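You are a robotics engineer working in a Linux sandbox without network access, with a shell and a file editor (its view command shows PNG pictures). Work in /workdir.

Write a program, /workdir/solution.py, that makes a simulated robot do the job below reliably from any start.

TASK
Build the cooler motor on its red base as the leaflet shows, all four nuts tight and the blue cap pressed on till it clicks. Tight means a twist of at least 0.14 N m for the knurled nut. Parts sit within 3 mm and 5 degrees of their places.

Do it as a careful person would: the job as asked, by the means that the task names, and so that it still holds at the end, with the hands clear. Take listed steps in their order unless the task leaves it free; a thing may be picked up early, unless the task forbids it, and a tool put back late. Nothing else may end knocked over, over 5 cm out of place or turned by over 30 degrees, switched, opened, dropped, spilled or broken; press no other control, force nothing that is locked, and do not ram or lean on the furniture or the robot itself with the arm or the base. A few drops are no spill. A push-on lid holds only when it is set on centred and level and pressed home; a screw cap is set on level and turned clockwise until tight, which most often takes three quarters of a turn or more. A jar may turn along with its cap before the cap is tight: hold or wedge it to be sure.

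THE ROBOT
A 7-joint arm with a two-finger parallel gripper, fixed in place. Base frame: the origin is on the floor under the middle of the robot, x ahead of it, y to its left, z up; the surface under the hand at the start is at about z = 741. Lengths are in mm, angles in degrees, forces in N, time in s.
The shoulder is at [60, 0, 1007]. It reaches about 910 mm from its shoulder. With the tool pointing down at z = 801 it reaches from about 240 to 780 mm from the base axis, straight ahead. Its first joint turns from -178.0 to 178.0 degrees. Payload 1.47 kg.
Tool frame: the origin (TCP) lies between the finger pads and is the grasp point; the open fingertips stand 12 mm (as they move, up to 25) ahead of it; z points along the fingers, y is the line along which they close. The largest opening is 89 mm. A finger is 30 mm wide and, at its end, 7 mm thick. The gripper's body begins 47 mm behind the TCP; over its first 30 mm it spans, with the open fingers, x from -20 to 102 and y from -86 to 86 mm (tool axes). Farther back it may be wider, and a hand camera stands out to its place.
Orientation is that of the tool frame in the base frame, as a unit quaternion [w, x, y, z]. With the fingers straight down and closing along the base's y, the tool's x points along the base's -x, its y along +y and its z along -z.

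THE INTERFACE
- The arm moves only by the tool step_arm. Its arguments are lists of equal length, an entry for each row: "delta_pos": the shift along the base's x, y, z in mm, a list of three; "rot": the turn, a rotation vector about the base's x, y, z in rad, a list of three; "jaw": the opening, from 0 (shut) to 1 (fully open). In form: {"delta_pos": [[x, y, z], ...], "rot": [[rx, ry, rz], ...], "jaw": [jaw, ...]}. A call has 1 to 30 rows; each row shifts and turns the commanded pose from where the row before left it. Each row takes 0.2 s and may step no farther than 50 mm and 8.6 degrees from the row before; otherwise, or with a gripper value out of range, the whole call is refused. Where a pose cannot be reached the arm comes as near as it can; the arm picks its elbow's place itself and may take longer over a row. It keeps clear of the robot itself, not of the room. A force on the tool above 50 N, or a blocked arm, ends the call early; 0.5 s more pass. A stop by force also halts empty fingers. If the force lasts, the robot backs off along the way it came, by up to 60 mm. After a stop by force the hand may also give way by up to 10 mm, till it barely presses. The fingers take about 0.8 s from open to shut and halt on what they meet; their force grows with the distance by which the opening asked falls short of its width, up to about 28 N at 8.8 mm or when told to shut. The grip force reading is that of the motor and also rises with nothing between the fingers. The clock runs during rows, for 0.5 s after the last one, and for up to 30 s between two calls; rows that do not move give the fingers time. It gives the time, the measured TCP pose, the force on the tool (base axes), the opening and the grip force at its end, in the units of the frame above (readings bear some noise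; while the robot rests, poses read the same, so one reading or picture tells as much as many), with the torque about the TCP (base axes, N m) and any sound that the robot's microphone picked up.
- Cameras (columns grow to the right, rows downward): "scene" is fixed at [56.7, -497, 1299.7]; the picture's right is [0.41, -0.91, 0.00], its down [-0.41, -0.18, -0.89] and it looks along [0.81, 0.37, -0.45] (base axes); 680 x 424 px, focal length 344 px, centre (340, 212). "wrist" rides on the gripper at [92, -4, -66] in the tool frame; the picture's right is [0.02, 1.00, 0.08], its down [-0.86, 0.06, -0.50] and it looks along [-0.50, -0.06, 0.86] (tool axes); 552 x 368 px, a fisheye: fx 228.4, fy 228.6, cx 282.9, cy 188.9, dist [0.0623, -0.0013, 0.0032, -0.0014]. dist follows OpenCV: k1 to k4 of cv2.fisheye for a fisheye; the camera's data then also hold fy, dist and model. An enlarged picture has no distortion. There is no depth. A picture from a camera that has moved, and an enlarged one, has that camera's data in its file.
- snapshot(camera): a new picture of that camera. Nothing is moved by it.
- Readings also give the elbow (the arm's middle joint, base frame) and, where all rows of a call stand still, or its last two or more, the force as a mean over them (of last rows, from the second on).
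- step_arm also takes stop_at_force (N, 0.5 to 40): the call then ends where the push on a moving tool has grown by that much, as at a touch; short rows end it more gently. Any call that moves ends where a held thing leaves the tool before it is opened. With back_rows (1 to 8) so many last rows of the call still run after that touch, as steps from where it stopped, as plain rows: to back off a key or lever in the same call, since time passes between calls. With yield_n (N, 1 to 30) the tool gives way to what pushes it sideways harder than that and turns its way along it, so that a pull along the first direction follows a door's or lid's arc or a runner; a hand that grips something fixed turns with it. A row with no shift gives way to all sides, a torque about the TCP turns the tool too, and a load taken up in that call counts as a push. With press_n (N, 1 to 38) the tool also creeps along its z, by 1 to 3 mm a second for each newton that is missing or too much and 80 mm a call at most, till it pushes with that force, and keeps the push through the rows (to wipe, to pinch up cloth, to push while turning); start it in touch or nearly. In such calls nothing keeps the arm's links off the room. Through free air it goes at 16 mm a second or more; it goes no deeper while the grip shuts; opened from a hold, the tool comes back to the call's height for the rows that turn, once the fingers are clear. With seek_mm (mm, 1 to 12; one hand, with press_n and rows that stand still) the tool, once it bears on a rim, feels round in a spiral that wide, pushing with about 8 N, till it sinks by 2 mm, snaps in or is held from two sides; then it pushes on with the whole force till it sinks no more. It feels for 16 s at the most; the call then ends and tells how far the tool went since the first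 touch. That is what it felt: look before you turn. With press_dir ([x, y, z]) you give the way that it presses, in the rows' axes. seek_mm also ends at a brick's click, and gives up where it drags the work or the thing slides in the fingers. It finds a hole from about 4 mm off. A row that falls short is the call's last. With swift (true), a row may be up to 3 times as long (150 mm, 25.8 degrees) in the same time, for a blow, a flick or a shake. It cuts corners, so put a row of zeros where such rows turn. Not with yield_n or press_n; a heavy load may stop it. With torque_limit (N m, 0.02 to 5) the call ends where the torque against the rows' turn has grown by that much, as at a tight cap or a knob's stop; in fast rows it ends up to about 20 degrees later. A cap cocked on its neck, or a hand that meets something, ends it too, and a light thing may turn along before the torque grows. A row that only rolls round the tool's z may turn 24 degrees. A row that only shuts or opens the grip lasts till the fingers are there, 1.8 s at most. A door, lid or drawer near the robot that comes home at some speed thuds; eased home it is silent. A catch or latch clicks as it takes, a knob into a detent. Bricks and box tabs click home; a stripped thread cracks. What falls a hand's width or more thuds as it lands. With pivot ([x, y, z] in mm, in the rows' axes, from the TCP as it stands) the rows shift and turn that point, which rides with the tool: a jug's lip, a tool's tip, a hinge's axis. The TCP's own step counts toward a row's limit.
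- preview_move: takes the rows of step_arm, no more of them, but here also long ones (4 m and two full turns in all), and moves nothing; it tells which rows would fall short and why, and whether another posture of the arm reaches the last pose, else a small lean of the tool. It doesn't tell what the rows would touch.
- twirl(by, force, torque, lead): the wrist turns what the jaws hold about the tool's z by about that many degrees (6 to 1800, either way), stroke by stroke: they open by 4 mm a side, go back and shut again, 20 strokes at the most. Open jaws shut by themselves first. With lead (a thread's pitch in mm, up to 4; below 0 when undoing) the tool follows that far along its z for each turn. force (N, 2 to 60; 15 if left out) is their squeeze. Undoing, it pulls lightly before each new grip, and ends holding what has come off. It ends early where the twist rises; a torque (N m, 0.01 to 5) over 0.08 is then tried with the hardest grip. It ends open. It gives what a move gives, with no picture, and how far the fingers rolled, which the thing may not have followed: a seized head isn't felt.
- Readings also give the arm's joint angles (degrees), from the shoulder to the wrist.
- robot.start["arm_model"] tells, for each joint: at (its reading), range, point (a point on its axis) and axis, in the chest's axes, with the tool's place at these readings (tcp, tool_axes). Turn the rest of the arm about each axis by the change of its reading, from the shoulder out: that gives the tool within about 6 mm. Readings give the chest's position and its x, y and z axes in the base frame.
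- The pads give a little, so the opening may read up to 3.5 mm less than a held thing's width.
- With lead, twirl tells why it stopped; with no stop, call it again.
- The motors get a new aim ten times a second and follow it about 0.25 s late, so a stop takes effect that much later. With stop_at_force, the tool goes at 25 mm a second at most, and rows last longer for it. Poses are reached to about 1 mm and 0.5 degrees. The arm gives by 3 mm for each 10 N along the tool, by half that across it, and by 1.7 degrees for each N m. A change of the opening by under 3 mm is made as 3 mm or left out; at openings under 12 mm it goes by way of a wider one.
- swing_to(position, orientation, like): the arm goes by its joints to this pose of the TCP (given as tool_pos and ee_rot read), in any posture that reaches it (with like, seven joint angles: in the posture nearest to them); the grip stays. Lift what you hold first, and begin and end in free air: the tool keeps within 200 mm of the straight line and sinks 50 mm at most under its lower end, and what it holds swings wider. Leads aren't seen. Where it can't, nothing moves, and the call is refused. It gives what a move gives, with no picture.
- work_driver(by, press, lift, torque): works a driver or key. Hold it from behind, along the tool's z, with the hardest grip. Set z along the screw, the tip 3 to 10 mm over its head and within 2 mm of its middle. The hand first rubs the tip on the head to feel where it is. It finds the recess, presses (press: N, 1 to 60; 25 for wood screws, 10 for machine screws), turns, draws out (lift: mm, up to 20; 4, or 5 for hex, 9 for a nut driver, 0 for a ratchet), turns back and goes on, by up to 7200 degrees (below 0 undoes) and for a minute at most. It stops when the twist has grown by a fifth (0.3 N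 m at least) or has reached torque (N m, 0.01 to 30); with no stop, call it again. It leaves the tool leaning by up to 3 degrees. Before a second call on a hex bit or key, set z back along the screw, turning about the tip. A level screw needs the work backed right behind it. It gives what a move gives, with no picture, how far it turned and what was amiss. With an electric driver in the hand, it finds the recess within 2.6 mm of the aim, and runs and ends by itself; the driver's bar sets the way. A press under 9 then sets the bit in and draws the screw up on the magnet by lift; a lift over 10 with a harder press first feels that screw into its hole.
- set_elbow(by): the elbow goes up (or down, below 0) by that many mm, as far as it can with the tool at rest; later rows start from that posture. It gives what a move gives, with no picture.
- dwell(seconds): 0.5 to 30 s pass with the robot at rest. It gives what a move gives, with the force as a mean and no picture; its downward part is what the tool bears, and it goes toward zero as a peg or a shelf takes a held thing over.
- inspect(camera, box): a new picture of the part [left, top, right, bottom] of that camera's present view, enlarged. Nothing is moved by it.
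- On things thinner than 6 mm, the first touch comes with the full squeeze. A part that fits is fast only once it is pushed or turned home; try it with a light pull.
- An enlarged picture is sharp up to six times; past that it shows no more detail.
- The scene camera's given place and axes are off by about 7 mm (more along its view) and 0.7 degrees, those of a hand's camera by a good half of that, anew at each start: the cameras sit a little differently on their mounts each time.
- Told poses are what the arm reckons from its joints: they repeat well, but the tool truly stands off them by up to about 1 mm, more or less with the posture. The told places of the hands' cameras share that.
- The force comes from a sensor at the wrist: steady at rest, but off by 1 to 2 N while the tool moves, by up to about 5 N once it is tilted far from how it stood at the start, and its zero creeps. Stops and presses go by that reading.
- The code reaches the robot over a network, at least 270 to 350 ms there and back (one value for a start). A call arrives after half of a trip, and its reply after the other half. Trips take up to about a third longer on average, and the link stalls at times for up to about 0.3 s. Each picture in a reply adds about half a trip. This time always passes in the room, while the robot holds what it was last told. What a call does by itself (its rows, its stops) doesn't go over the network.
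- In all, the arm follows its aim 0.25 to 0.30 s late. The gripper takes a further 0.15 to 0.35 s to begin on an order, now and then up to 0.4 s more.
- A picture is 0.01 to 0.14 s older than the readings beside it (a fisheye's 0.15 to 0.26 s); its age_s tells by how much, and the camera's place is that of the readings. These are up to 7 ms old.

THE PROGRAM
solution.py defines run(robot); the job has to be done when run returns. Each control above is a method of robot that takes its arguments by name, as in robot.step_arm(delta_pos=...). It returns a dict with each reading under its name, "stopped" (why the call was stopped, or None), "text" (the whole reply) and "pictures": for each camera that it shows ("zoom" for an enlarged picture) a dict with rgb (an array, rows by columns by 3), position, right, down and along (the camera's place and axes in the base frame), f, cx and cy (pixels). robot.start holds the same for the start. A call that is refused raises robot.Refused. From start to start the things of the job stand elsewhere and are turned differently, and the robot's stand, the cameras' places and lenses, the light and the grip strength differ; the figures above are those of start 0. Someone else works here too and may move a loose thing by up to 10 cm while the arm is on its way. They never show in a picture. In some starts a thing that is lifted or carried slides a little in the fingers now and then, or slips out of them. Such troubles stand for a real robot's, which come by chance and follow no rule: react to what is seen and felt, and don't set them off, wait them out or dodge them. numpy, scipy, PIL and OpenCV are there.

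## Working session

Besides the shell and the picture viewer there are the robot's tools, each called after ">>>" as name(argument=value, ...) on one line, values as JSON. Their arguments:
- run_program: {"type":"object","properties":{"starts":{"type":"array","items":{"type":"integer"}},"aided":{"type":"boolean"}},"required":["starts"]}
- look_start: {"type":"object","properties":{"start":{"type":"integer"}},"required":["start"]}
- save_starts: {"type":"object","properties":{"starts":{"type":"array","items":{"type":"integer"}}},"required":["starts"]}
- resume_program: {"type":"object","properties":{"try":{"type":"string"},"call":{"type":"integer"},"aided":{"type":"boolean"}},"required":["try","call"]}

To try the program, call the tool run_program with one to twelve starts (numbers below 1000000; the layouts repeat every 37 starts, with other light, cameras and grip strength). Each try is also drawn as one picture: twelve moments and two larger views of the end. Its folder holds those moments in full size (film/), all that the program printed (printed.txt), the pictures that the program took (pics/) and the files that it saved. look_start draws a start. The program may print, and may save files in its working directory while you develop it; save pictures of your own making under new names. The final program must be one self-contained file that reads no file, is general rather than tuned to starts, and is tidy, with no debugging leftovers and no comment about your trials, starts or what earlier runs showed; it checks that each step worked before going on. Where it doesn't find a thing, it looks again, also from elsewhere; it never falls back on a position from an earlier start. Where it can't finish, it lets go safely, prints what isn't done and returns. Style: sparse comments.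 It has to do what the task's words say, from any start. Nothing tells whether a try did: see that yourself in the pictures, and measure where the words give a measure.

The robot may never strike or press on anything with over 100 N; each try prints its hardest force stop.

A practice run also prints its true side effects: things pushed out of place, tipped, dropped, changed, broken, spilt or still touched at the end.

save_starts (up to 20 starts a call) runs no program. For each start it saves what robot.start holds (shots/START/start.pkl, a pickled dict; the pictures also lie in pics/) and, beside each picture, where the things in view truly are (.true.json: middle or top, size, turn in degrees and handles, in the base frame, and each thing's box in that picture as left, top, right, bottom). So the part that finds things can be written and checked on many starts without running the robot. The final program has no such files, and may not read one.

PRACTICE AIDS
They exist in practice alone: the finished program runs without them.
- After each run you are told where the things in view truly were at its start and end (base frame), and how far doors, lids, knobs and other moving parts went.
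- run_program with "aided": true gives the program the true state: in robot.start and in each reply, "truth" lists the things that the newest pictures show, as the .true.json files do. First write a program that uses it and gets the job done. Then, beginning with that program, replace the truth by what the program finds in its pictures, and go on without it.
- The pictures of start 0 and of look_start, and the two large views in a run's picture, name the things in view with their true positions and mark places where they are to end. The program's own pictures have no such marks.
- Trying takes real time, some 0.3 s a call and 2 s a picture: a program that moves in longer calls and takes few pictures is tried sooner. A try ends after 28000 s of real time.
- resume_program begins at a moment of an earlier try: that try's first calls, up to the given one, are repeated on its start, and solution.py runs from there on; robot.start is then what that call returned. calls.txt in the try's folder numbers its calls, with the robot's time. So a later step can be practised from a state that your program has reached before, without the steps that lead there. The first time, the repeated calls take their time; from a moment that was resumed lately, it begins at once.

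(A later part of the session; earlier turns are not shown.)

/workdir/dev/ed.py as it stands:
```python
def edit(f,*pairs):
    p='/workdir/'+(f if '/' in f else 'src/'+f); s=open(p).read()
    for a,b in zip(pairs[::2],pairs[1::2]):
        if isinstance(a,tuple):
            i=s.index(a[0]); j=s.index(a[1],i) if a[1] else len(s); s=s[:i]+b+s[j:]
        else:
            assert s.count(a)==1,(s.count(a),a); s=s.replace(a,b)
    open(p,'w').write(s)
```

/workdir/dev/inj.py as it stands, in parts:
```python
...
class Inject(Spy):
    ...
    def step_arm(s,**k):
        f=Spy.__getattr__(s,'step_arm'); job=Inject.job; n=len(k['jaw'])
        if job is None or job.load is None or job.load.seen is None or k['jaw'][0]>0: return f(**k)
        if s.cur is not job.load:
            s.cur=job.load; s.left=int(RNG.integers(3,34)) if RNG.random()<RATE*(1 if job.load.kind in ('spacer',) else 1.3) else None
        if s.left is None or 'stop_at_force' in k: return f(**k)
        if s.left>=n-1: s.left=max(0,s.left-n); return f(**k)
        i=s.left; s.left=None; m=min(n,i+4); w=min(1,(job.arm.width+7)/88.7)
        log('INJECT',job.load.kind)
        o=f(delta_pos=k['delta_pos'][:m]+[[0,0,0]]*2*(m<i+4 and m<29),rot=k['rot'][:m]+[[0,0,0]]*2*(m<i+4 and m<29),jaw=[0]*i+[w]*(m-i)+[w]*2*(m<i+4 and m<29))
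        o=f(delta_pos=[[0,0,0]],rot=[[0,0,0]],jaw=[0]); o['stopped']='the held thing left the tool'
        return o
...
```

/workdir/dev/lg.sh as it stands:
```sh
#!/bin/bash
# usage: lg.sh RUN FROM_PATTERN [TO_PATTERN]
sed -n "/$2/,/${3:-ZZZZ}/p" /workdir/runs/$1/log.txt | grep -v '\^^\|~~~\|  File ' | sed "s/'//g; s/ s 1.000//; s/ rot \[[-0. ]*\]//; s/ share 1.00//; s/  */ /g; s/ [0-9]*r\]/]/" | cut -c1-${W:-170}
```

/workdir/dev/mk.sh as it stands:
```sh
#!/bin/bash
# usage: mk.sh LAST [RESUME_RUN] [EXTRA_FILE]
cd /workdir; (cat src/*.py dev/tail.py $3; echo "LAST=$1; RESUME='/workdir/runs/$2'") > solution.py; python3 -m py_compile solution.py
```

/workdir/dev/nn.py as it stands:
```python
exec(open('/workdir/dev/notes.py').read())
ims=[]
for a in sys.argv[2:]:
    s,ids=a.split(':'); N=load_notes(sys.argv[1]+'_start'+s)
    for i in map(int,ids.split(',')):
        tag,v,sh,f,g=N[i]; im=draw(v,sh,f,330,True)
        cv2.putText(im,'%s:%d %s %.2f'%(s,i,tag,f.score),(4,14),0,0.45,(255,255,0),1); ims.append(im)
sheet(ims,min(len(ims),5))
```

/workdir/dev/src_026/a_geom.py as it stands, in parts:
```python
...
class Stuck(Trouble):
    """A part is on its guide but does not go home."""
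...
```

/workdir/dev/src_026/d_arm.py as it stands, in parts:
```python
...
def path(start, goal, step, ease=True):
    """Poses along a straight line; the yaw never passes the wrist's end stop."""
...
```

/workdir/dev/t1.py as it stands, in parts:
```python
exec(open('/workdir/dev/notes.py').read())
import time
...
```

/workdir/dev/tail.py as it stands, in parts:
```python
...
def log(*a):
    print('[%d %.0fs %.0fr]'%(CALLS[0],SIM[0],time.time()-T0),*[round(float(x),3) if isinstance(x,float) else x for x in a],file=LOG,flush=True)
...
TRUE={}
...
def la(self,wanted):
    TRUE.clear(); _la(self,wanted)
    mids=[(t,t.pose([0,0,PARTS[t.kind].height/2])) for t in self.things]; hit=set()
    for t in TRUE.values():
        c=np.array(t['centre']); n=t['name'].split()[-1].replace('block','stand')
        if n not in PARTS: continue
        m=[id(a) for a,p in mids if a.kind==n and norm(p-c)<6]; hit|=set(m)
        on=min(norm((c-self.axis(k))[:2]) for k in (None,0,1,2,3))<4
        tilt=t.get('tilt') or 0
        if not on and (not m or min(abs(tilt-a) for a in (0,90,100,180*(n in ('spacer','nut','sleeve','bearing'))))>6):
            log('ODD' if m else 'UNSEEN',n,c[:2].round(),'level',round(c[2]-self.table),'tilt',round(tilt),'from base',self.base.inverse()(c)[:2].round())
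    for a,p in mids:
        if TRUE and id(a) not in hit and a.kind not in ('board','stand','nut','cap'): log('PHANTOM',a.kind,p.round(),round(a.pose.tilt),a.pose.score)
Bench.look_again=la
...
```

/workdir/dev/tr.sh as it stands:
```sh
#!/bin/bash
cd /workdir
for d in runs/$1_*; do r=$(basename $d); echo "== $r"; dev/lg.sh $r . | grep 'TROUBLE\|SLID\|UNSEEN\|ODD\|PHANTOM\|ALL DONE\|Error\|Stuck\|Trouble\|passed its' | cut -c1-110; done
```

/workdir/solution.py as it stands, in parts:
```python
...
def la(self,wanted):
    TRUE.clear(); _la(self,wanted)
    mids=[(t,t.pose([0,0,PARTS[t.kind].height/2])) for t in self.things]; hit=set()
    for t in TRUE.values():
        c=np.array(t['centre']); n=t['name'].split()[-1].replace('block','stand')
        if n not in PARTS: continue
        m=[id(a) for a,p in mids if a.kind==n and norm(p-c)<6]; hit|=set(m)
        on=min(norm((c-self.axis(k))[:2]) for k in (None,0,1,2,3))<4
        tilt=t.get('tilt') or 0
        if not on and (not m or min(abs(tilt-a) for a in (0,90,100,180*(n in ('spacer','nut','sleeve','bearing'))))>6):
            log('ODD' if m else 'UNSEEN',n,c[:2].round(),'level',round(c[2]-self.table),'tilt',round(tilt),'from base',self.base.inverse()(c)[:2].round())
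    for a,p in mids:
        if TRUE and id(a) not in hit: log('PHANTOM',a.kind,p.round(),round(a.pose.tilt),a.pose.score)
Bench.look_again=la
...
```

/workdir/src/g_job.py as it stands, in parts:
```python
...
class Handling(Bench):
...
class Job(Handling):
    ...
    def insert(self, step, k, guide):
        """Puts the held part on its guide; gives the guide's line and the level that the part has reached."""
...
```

>>> run_program(starts=[20,21,22], aided=true)

```text
start 20: the program ran to its end; ended at 1203 s after 624 calls; force stops 0; side effects: none; picture: runs/027_start20/film.png
truly, at the start (base frame, mm): motor base middle [615.0, -38.0, 785.0], turned -77.0 degrees; sealed bearing middle [791.0, 70.0, 737.0], turned -109.0 degrees; sealed bearing middle [766.0, 188.0, 737.0], turned -90.0 degrees; stud spacer middle [476.0, 211.0, 755.0], turned -166.0 degrees; stud spacer middle [463.0, 172.0, 755.0], turned 53.0 degrees; stud spacer middle [489.0, 140.0, 755.0], turned -69.0 degrees; stud spacer middle [511.0, 92.0, 755.0], turned -177.0 degrees; stud spacer middle [506.0, 210.0, 755.0], turned 27.0 degrees; stud spacer middle [524.0, 174.0, 755.0], turned -112.0 degrees; stud spacer middle [526.0, 144.0, 755.0], turned 30.0 degrees; stud spacer middle [570.0, 143.0, 755.0], turned 73.0 degrees; rewound stator middle [745.0, -46.0, 753.0], turned -87.0 degrees; motor rotor middle [620.0, -197.0, 799.0], turned -28.0 degrees; bearing bracket middle [728.0, -186.0, 738.0], turned -84.0 degrees; shaft sleeve middle [752.0, 272.0, 740.0], turned -120.0 degrees; cooling fan middle [689.0, -311.0, 742.0], turned -97.0 degrees
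truly, at the end (base frame, mm): motor base middle [614.0, -38.0, 785.0], turned -77.0 degrees; sealed bearing middle [791.0, 70.0, 737.0], turned -109.0 degrees; stud spacer middle [653.0, -62.0, 803.0], turned -167.0 degrees; stud spacer middle [590.0, -77.0, 758.0], turned -100.0 degrees; stud spacer middle [638.0, 2.0, 803.0], turned 102.0 degrees; stud spacer middle [575.0, -13.0, 803.0], turned -136.0 degrees; stud spacer middle [590.0, -76.0, 803.0], turned -36.0 degrees; rewound stator middle [614.0, -37.0, 781.0], turned -77.0 degrees; motor rotor middle [614.0, -38.0, 817.0], turned 6.0 degrees; bearing bracket middle [615.0, -41.0, 809.0], turned -104.0 degrees; shaft sleeve middle [752.0, 272.0, 740.0], turned -120.0 degrees; cooling fan middle [689.0, -311.0, 742.0], turned -97.0 degrees; knurled nut middle [683.0, 97.0, 737.0], turned -80.0 degrees; knurled nut middle [638.0, 60.0, 737.0], turned -107.0 degrees; knurled nut middle [741.0, 57.0, 737.0], turned -119.0 degrees; knurled nut middle [705.0, 262.0, 737.0], turned -122.0 degrees

start 21: the program ran to its end; ended at 1941 s after 958 calls; force stops 0; side effects: none; picture: runs/027_start21/film.png
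truly, at the start (base frame, mm): motor base middle [673.0, -111.0, 782.0], turned -78.0 degrees; sealed bearing middle [816.0, 16.0, 737.0], turned -130.0 degrees; sealed bearing middle [746.0, 70.0, 737.0], turned -99.0 degrees; stud spacer middle [571.0, 149.0, 755.0], turned 85.0 degrees; stud spacer middle [544.0, 94.0, 755.0], turned 10.0 degrees; stud spacer middle [570.0, 94.0, 755.0], turned 52.0 degrees; stud spacer middle [576.0, 21.0, 755.0], turned 127.0 degrees; stud spacer middle [600.0, 164.0, 755.0], turned 145.0 degrees; stud spacer middle [616.0, 124.0, 755.0], turned -166.0 degrees; stud spacer middle [611.0, 82.0, 755.0], turned 62.0 degrees; stud spacer middle [608.0, 55.0, 755.0], turned -167.0 degrees; rewound stator middle [558.0, -253.0, 752.0], turned -75.0 degrees; motor rotor middle [436.0, -278.0, 796.0], turned 90.0 degrees; bearing bracket middle [716.0, -226.0, 739.0], turned -86.0 degrees; shaft sleeve middle [715.0, 216.0, 741.0], turned -92.0 degrees; cooling fan middle [744.0, -402.0, 742.0], turned -101.0 degrees
truly, at the end (base frame, mm): motor base middle [673.0, -110.0, 782.0], turned -78.0 degrees; stud spacer middle [636.0, -86.0, 800.0], turned -28.0 degrees; stud spacer middle [696.0, -74.0, 757.0], turned 161.0 degrees; stud spacer middle [696.0, -73.0, 800.0], turned 144.0 degrees; rewound stator middle [673.0, -110.0, 779.0], turned -78.0 degrees; motor rotor middle [673.0, -110.0, 813.0], turned 140.0 degrees; bearing bracket middle [673.0, -110.0, 820.0], turned -78.0 degrees; cooling fan middle [673.0, -110.0, 855.0], turned -78.0 degrees; knurled nut middle [637.0, -86.0, 824.0], turned 174.0 degrees; knurled nut middle [697.0, -74.0, 824.0], turned -167.0 degrees; shaft cap middle [673.0, -110.0, 874.0], turned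 -68.0 degrees; peg board middle [582.0, 94.0, 741.0], turned -88.0 degrees; rotor block middle [447.0, -268.0, 741.0], turned -79.0 degrees

start 22: the program ran to its end; ended at 1692 s after 888 calls; force stops 0; side effects: none; picture: runs/027_start22/film.png
truly, at the start (base frame, mm): motor base middle [645.0, -58.0, 786.0], turned -99.0 degrees; sealed bearing middle [713.0, 113.0, 739.0], turned -59.0 degrees; sealed bearing middle [759.0, 163.0, 739.0], turned -97.0 degrees; stud spacer middle [563.0, 294.0, 757.0], turned -40.0 degrees; stud spacer middle [532.0, 235.0, 757.0], turned -90.0 degrees; stud spacer middle [520.0, 201.0, 757.0], turned -138.0 degrees; stud spacer middle [525.0, 164.0, 757.0], turned -155.0 degrees; stud spacer middle [589.0, 253.0, 757.0], turned 50.0 degrees; stud spacer middle [584.0, 224.0, 757.0], turned -87.0 degrees; stud spacer middle [579.0, 195.0, 757.0], turned 111.0 degrees; stud spacer middle [563.0, 123.0, 757.0], turned 47.0 degrees; rewound stator middle [572.0, -235.0, 754.0], turned -99.0 degrees; motor rotor middle [608.0, -348.0, 799.0], turned 55.0 degrees; bearing bracket middle [703.0, -208.0, 740.0], turned -95.0 degrees; shaft sleeve middle [768.0, 228.0, 742.0], turned -78.0 degrees; cooling fan middle [751.0, -343.0, 744.0], turned -78.0 degrees
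truly, at the end (base frame, mm): motor base middle [645.0, -57.0, 786.0], turned -99.0 degrees; stud spacer middle [618.0, -21.0, 760.0], turned -111.0 degrees; stud spacer middle [681.0, -31.0, 804.0], turned -163.0 degrees; stud spacer middle [609.0, -83.0, 804.0], turned 31.0 degrees; stud spacer middle [618.0, -21.0, 804.0], turned 166.0 degrees; stud spacer middle [681.0, -30.0, 760.0], turned 52.0 degrees; rewound stator middle [644.0, -57.0, 782.0], turned -99.0 degrees; motor rotor middle [645.0, -57.0, 817.0], turned 78.0 degrees; bearing bracket middle [644.0, -57.0, 824.0], turned -99.0 degrees; cooling fan middle [645.0, -57.0, 860.0], turned -54.0 degrees; knurled nut middle [609.0, -84.0, 829.0], turned 95.0 degrees; knurled nut middle [618.0, -21.0, 829.0], turned -36.0 degrees; knurled nut middle [681.0, -31.0, 829.0], turned 5.0 degrees; shaft cap middle [645.0, -57.0, 880.0], turned -130.0 degrees; peg board middle [563.0, 209.0, 743.0], turned -115.0 degrees
```

```bash
cd /workdir; dev/tr.sh 027; grep -h recheck runs/027*/log.txt | awk '{print $7}' | sort | tr '\n' ' '
```

```text
== 027_start20
[177 341s] TROUBLE the part slipped out of the fingers
[201 376s] PHANTOM board [519. 156. 741.] 0 0.674
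[201 376s] PHANTOM stand [ 619. -199. 740.] 0 0.707
[201 376s] PHANTOM nut [704. 262. 737.] 0 0.959
[201 376s] PHANTOM nut [638. 59. 737.] 0 0.956
[201 376s] PHANTOM nut [683. 96. 737.] 0 0.944
[201 376s] PHANTOM nut [740. 56. 737.] 0 0.929
[201 376s] PHANTOM cap [669. 179. 740.] 0 0.811
[376 727s] TROUBLE the part slipped out of the fingers
[417 797s] PHANTOM board [519. 156. 741.] 0 0.714
[417 797s] PHANTOM stand [ 618. -199. 740.] 0 0.903
[417 797s] PHANTOM nut [740. 57. 737.] 0 0.938
[417 797s] PHANTOM nut [683. 96. 737.] 0 0.936
[417 797s] PHANTOM nut [705. 261. 737.] 0 0.925
[417 797s] PHANTOM nut [638. 59. 737.] 0 0.887
[417 797s] PHANTOM cap [669. 178. 740.] 0 0.77
[428 828s] TROUBLE the bracket is not on its guide
[466 893s] PHANTOM board [519. 156. 741.] 0 0.733
[466 893s] PHANTOM stand [ 618. -199. 740.] 0 0.848
[466 893s] PHANTOM nut [704. 261. 737.] 0 0.951
[466 893s] PHANTOM nut [682. 96. 737.] 0 0.938
[466 893s] PHANTOM nut [740. 56. 737.] 0 0.918
[466 893s] PHANTOM nut [637. 59. 737.] 0 0.9
[466 893s] PHANTOM cap [669. 178. 740.] 0 0.813
[466 893s] TROUBLE no bracket is found within reach
[505 968s] PHANTOM board [519. 156. 741.] 0 0.716
[505 968s] PHANTOM stand [ 618. -198. 740.] 0 0.903
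[505 968s] PHANTOM nut [638. 59. 737.] 0 0.959
[505 968s] PHANTOM nut [740. 56. 737.] 0 0.959
[505 968s] PHANTOM nut [704. 261. 737.] 0 0.95
[505 968s] PHANTOM nut [682. 96. 737.] 0 0.939
[505 968s] PHANTOM cap [669. 178. 740.] 0 0.817
[505 968s] TROUBLE no bracket is found within reach
[544 1042s] PHANTOM board [519. 156. 741.] 0 0.702
[544 1042s] PHANTOM stand [ 619. -198. 740.] 0 0.942
[544 1042s] PHANTOM nut [705. 261. 737.] 0 0.947
[544 1042s] PHANTOM nut [740. 56. 737.] 0 0.938
[544 1042s] PHANTOM nut [682. 96. 737.] 0 0.933
[544 1042s] PHANTOM nut [637. 59. 737.] 0 0.923
[544 1042s] PHANTOM cap [669. 178. 740.] 0 0.767
[544 1042s] TROUBLE no bracket is found within reach
[583 1116s] PHANTOM board [519. 156. 741.] 0 0.69
[583 1116s] PHANTOM stand [ 618. -199. 740.] 0 0.923
[583 1116s] PHANTOM nut [704. 261. 737.] 0 0.94
[583 1116s] PHANTOM nut [682. 96. 737.] 0 0.932
[583 1116s] PHANTOM nut [740. 56. 737.] 0 0.925
[583 1116s] PHANTOM nut [638. 58. 737.] 0 0.917
[583 1116s] PHANTOM cap [669. 178. 740.] 0 0.772
[583 1116s] TROUBLE no bracket is found within reach
[622 1191s] PHANTOM board [519. 156. 741.] 0 0.705
[622 1191s] PHANTOM stand [ 618. -199. 740.] 0 0.857
[622 1191s] PHANTOM nut [705. 261. 737.] 0 0.936
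[622 1191s] PHANTOM nut [683. 96. 737.] 0 0.93
[622 1191s] PHANTOM nut [740. 56. 737.] 0 0.925
[622 1191s] PHANTOM nut [638. 59. 737.] 0 0.904
[622 1191s] PHANTOM cap [669. 178. 740.] 0 0.791
[622 1191s] TROUBLE no bracket is found within reach
== 027_start21
[65 128s] TROUBLE the part slipped out of the fingers
[88 160s] PHANTOM board [582. 93. 742.] 0 0.745
[88 160s] PHANTOM stand [ 436. -278. 741.] 0 0.671
[88 160s] PHANTOM nut [660. 238. 738.] 0 0.954
[88 160s] PHANTOM nut [670. 51. 738.] 0 0.949
[88 160s] PHANTOM nut [744. 244. 738.] 0 0.943
[88 160s] PHANTOM nut [678. 110. 738.] 0 0.936
[88 160s] PHANTOM cap [715. 158. 741.] 0 0.704
[132 254s] TROUBLE the part slipped out of the fingers
[156 287s] UNSEEN sleeve [715. 216.] level 9 tilt 0 from base [111. 320.]
[156 287s] PHANTOM board [582. 98. 742.] 0 0.824
[156 287s] PHANTOM stand [ 436. -279. 741.] 0 0.673
[156 287s] PHANTOM nut [678. 110. 738.] 0 0.935
[156 287s] PHANTOM nut [670. 50. 738.] 0 0.934
[156 287s] PHANTOM nut [744. 244. 738.] 0 0.93
[156 287s] PHANTOM nut [660. 238. 738.] 0 0.907
[156 287s] PHANTOM cap [715. 158. 741.] 0 0.748
[284 566s] TROUBLE the part slipped out of the fingers
[307 599s] PHANTOM board [582. 94. 742.] 0 0.765
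[307 599s] PHANTOM stand [ 449. -269. 741.] 0 0.647
[307 599s] PHANTOM nut [671. 51. 738.] 0 0.964
[307 599s] PHANTOM nut [744. 244. 738.] 0 0.94
[307 599s] PHANTOM nut [660. 238. 738.] 0 0.937
[307 599s] PHANTOM nut [678. 110. 738.] 0 0.932
[307 599s] PHANTOM cap [715. 158. 741.] 0 0.675
[342 686s] TROUBLE the part slipped out of the fingers
[603 1204s] TROUBLE the part slipped out of the fingers
[628 1238s] PHANTOM board [582. 93. 742.] 0 0.965
[628 1238s] PHANTOM stand [ 448. -269. 741.] 0 0.938
[628 1238s] PHANTOM nut [744. 244. 738.] 0 0.936
[628 1238s] PHANTOM nut [678. 111. 738.] 0 0.935
[628 1238s] PHANTOM nut [690. 49. 738.] 0 0.93
[628 1238s] PHANTOM cap [716. 158. 741.] 0 0.785
[684 1377s] TROUBLE the part slipped out of the fingers
[708 1410s] PHANTOM board [582. 93. 742.] 0 0.773
[708 1410s] PHANTOM stand [ 448. -268. 741.] 0 0.94
[708 1410s] PHANTOM nut [744. 244. 738.] 0 0.938
[708 1410s] PHANTOM nut [583. -42. 738.] 0 0.933
[708 1410s] PHANTOM cap [715. 158. 741.] 0 0.672
[720 1442s] TROUBLE the part slipped out of the fingers
[744 1476s] PHANTOM board [583. 95. 742.] 0 0.911
[744 1476s] PHANTOM stand [ 448. -269. 741.] 0 0.954
[744 1476s] PHANTOM nut [573. -89. 738.] 0 0.954
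[744 1476s] PHANTOM nut [744. 244. 738.] 0 0.923
[744 1476s] PHANTOM cap [716. 158. 741.] 0 0.772
[879 1804s] TROUBLE the part slipped out of the fingers
[903 1838s] PHANTOM board [582. 95. 742.] 0 0.775
[903 1838s] PHANTOM stand [ 448. -268. 741.] 0 0.932
[903 1838s] PHANTOM cap [716. 158. 741.] 0 0.746
[957 1937s] ALL DONE
== 027_start22
[68 128s] TROUBLE the part slipped out of the fingers
[154 288s] TROUBLE the part slipped out of the fingers
[191 354s] TROUBLE the part slipped out of the fingers
[386 708s] TROUBLE the part slipped out of the fingers
[410 740s] PHANTOM board [562. 209. 743.] 0 0.76
[410 740s] PHANTOM stand [ 607. -346. 742.] 0 0.97
[410 740s] PHANTOM nut [689. 209. 739.] 0 0.92
[410 740s] PHANTOM nut [677. 132. 739.] 0 0.907
[410 740s] PHANTOM nut [781. 104. 739.] 0 0.878
[410 740s] PHANTOM nut [674. 338. 739.] 0 0.865
[410 740s] PHANTOM cap [788. 10. 742.] 0 0.584
[508 945s] TROUBLE the part slipped out of the fingers
[532 976s] PHANTOM board [563. 210. 743.] 0 0.755
[532 976s] PHANTOM stand [ 607. -346. 742.] 0 0.973
[532 976s] PHANTOM nut [754. -89. 739.] 0 0.928
[532 976s] PHANTOM nut [781. 104. 739.] 0 0.891
[532 976s] PHANTOM nut [674. 338. 739.] 0 0.81
[532 976s] PHANTOM cap [789. 9. 742.] 0 0.667
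[640 1248s] TROUBLE the part slipped out of the fingers
[664 1279s] PHANTOM board [563. 209. 743.] 0 0.754
[664 1279s] PHANTOM stand [ 607. -346. 742.] 0 0.977
[664 1279s] PHANTOM nut [563. -37. 739.] 0 0.922
[664 1279s] PHANTOM cap [789. 9. 742.] 0 0.559
[689 1340s] TROUBLE the part slipped out of the fingers
[887 1688s] ALL DONE
0.35 0.41 0.43 0.46 0.46 0.50 0.53 0.56 0.58 0.59 0.61 0.62 0.62 0.62 0.62 0.63 0.63 0.64 0.64 0.64 0.64 0.64 0.64 0.65 0.65 0.65 0.65 0.66 0.66 0.68 0.68 0.68 0.69 0.69 0.70 0.70 0.70 0.70 0.70 0.71 0.71 0.71 0.72 0.73 0.73 0.75 0.75 0.76 0.77 
```

```bash
cd /workdir; ls runs | tail -4; python3 - <<'EOF'
import sys; sys.path.insert(0,'/workdir/dev')
from ed import edit
edit('dev/tail.py',"if TRUE and id(a) not in hit:","if TRUE and id(a) not in hit and a.kind not in ('board','stand','nut','cap'):")
EOF
grep -h -A2 INJECT runs/027*/log.txt | grep 'INJECT\|SLIP' | paste - - | awk '{$1=$2=$3="";print}' | sed 's/\[[0-9]* [0-9]*s [0-9]*r\]//; s/INJECT//; s/SLIP True//' | cut -c1-80; python3 dev/st.py 027 | tail -11; grep -c PUSHED runs/027*/log.txt runs/026*/log.txt | tr '\n' ' '; tail -qn1 runs/027*/log.txt
```

```text
026_start4
027_start20
027_start21
027_start22
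    spacer   [486.3 134.9 805.9] [576.27 -14.61 891.25]
    bracket   [612.4 -37.1 927.4] [612.48 -37.73 927. ]
    bearing   [697.1 -43.2 874.2] [ 670.83 -110.9 869.99]
    spacer   [721.8 -11.5 820.5] [ 711.32 -134.92 885.12]
    rotor   [ 515.8 -222.4 878.1] [ 674.92 -110.49 927.14]
    spacer   [ 710.8 -134.3 914.8] [ 711.01 -134.47 914.16]
    nut   [697.2 -65.1 914.8] [697.94 -73.63 914.22]
    nut   [574.9 -82.4 814.3] [ 650.42 -146.63 914.2 ]
    nut   [ 565.2 -136.3 836.1] [ 650.16 -146.57 914.19]
    bearing   [640.9 -56.8 792.7] [640.7 -57.02 792.73]
    spacer   [618.3 -21.1 890.1] [618.8 -21.03 889.92]
    spacer   [608.8 -83.5 882.2] [608.58 -83.44 882.02]
    bearing   [607.8 86.9 780.8] [607.34 86.63 781.78]
    nut   [734.6 -86.3 872.2] [670.68 -92.81 920.27]
    nut   [530.5 -49.2 836.4] [608.24 -83.68 920.23]
    nut   [607.8 -82.9 920.3] [608.28 -83.54 920.23]
things board 0.63/0.73; stand 0.65/0.90; fan 0.67/0.94; stator 0.73/0.81; bracket 0.82/0.84; rotor 0.49/0.56; bearing 0.84/0.93; nut 0.81/0.93; cap 0.56/0.77; spacer 0.83/0.88; sleeve 0.60/0.69
lower bearing 3 min [23.85 -0.49 -0.67] max [26.1  -0.    0.78] none [0 0 0]
lower spacer 12 min [17.07  0.01 -1.36] max [103.8    0.01   0.6 ] none [ 0 10  0]
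stator 3 min [27.39   nan -0.53] max [27.45   nan -0.36] none [0 3 0]
rotor 3 min [19.35   nan -0.75] max [20.04   nan  1.3 ] none [0 3 0]
upper spacer 12 min [56.43   nan -1.99] max [56.85   nan  1.22] none [ 0 12  0]
bracket 3 min [83.67 -4.   -0.46] max [148.3  -4.    0.6] none [0 2 1]
upper bearing 2 min [141.36  -0.24  -0.81] max [144.97  -0.16   0.64] none [0 0 0]
sleeve 2 min [98.76   nan -0.91] max [99.17   nan  0.64] none [0 2 0]
fan 2 min [115.91    nan  -0.27] max [116.09    nan  -0.06] none [0 2 0]
cap 2 min [140.15  -0.1    0.93] max [140.31  -0.01   2.23] none [0 0 0]
runs/027_start20/log.txt:0 runs/027_start21/log.txt:3 runs/027_start22/log.txt:2 runs/026_start0/log.txt:1 runs/026_start11/log.txt:3 runs/026_start12/log.txt:7 runs/026_start13/log.txt:11 runs/026_start16/log.txt:3 runs/026_start17/log.txt:8 runs/026_start18/log.txt:0 runs/026_start2/log.txt:7 runs/026_start3/log.txt:4 runs/026_start4/log.txt:4 [624 1203s 994r] 01:38:27 cpu 169.276 MB 203
[958 1940s 2549r] 02:04:22 cpu 150.393 MB 202
[888 1692s 2481r] 02:03:15 cpu 73.295 MB 202
```

```bash
cd /workdir && W=150 dev/lg.sh 027_start20 '^\[37[0-9] ' '^\[430 ' | grep -v PHANTOM; n=$(grep -m1 -A1 'TROUBLE the bracket is not on' runs/027_start20/log.txt | tail -1 | sed 's/.*#\([0-9]*\) .*/\1/'); python3 dev/nn.py 027 20:$n,$((n-1))
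```

```text
[372 717s] #102 spot bracket score 0.66 share 0.91 d(tool) [ 0.87 -0.93 -0.01] rot [-0. 0. -0.07]
[373 720s] grip 41.2 27.4 [-0.6 0.3 0.5] [ 1.37 -0.02 31.98]
[374 720s] #103 hand bracket score 0.70 share 0.92 d(tool) [-0.3 -0.24 0.45] rot [-0.08 -0.14 0.19]
[374 720s] carry [130 130 174 196 196 196]
[374 720s] INJECT bracket
[376 727s] SLIP True [612.4 -37.1 927.4] [612.48 -37.73 927. ]
[376 727s] TROUBLE the part slipped out of the fingers
[380 733s] #104 base score 0.63 d(tool) [-0.06 0.01 0. ] rot [-0. 0. -0.02]
[381 733s] #105 shaft score 0.80 d(tool) [-0. -0.17 0.01] s 0.992
[382 733s] #106 fitted bracket score 0.20 d(tool) [-0.01 0.6 -4.39] rot [ 0. -0. 0.07]
[401 760s] things [(board, 519, 156, 0.71), (stand, 618, -199, 0.9), (fan, 688, -312, 0.97), (bearing, 791, 69, 0.94), (nut, 740, 57, 0.94), (nut, 683
[417 797s] things [(board, 519, 156, 0.71), (stand, 618, -199, 0.9), (fan, 688, -312, 0.97), (bearing, 791, 69, 0.94), (nut, 740, 57, 0.94), (nut, 683
[420 811s] #107 base score 0.65 d(tool) [-0.15 -0.13 -0. ] rot [ 0. 0. -0.06]
[421 811s] #108 shaft score 0.81 d(tool) [ 0.2 -0.11 0.01] s 0.992
[428 828s] #109 fitted bracket score 0.11 share 0.87 d(tool) [-0. 0.48 -6.17] rot [ 0. 0. -0.12]
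[428 828s] seat 148.3 -4.0 None 
[428 828s] TROUBLE the bracket is not on its guide
[430 831s] #110 base score 0.63 d(tool) [0.02 0.1 0. ] rot [-0. -0. 0.03]
```

View /workdir/pics/a.png

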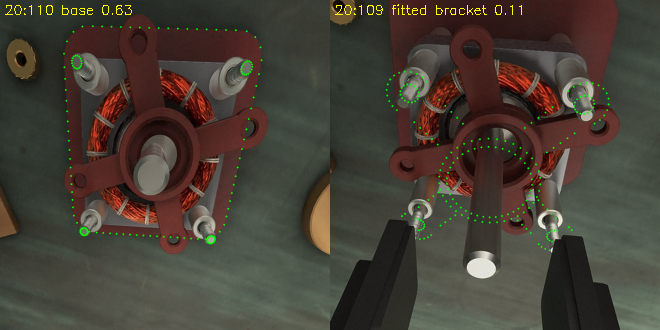

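```bash
cd /workdir && sed -i 's/^RATE=.*/RATE=0.33/; s/integers(3,34)/integers(3,26)/' dev/inj.py && cat >> dev/inj.py <<'EOF'
TRIES=14
_fetch=Handling.fetch; NONE=[0]
def fetch(self,kind):
    try: _fetch(self,kind); NONE[0]=0
    except Lost as e:
        NONE[0]+='within reach' in str(e)
        if NONE[0]>=3: raise Stuck('given up: '+str(e))
        raise
Handling.fetch=fetch
EOF
cat > dev/tr.sh <<'EOF'
#!/bin/bash
cd /workdir
for d in runs/$1_*; do r=$(basename $d); echo "== $r slips $(grep -c 'SLIP True' $d/log.txt) pushed $(grep -c PUSHED $d/log.txt) $(grep -o 'ALL DONE' $d/log.txt)"; dev/lg.sh $r . | grep 'TROUBLE\|SLID\|UNSEEN\|ODD\|PHANTOM\|Error\|passed its' | grep -v 'the part slipped' | sed 's/ [0-9]*s\]/]/' | awk '{k=$0; sub(/^[^ ]* /,"",k); if(!(k in s)) print; s[k]=1}' | cut -c1-100; done
EOF
dev/mk.sh 20 "" dev/inj.py
```

```text
(no output)
```

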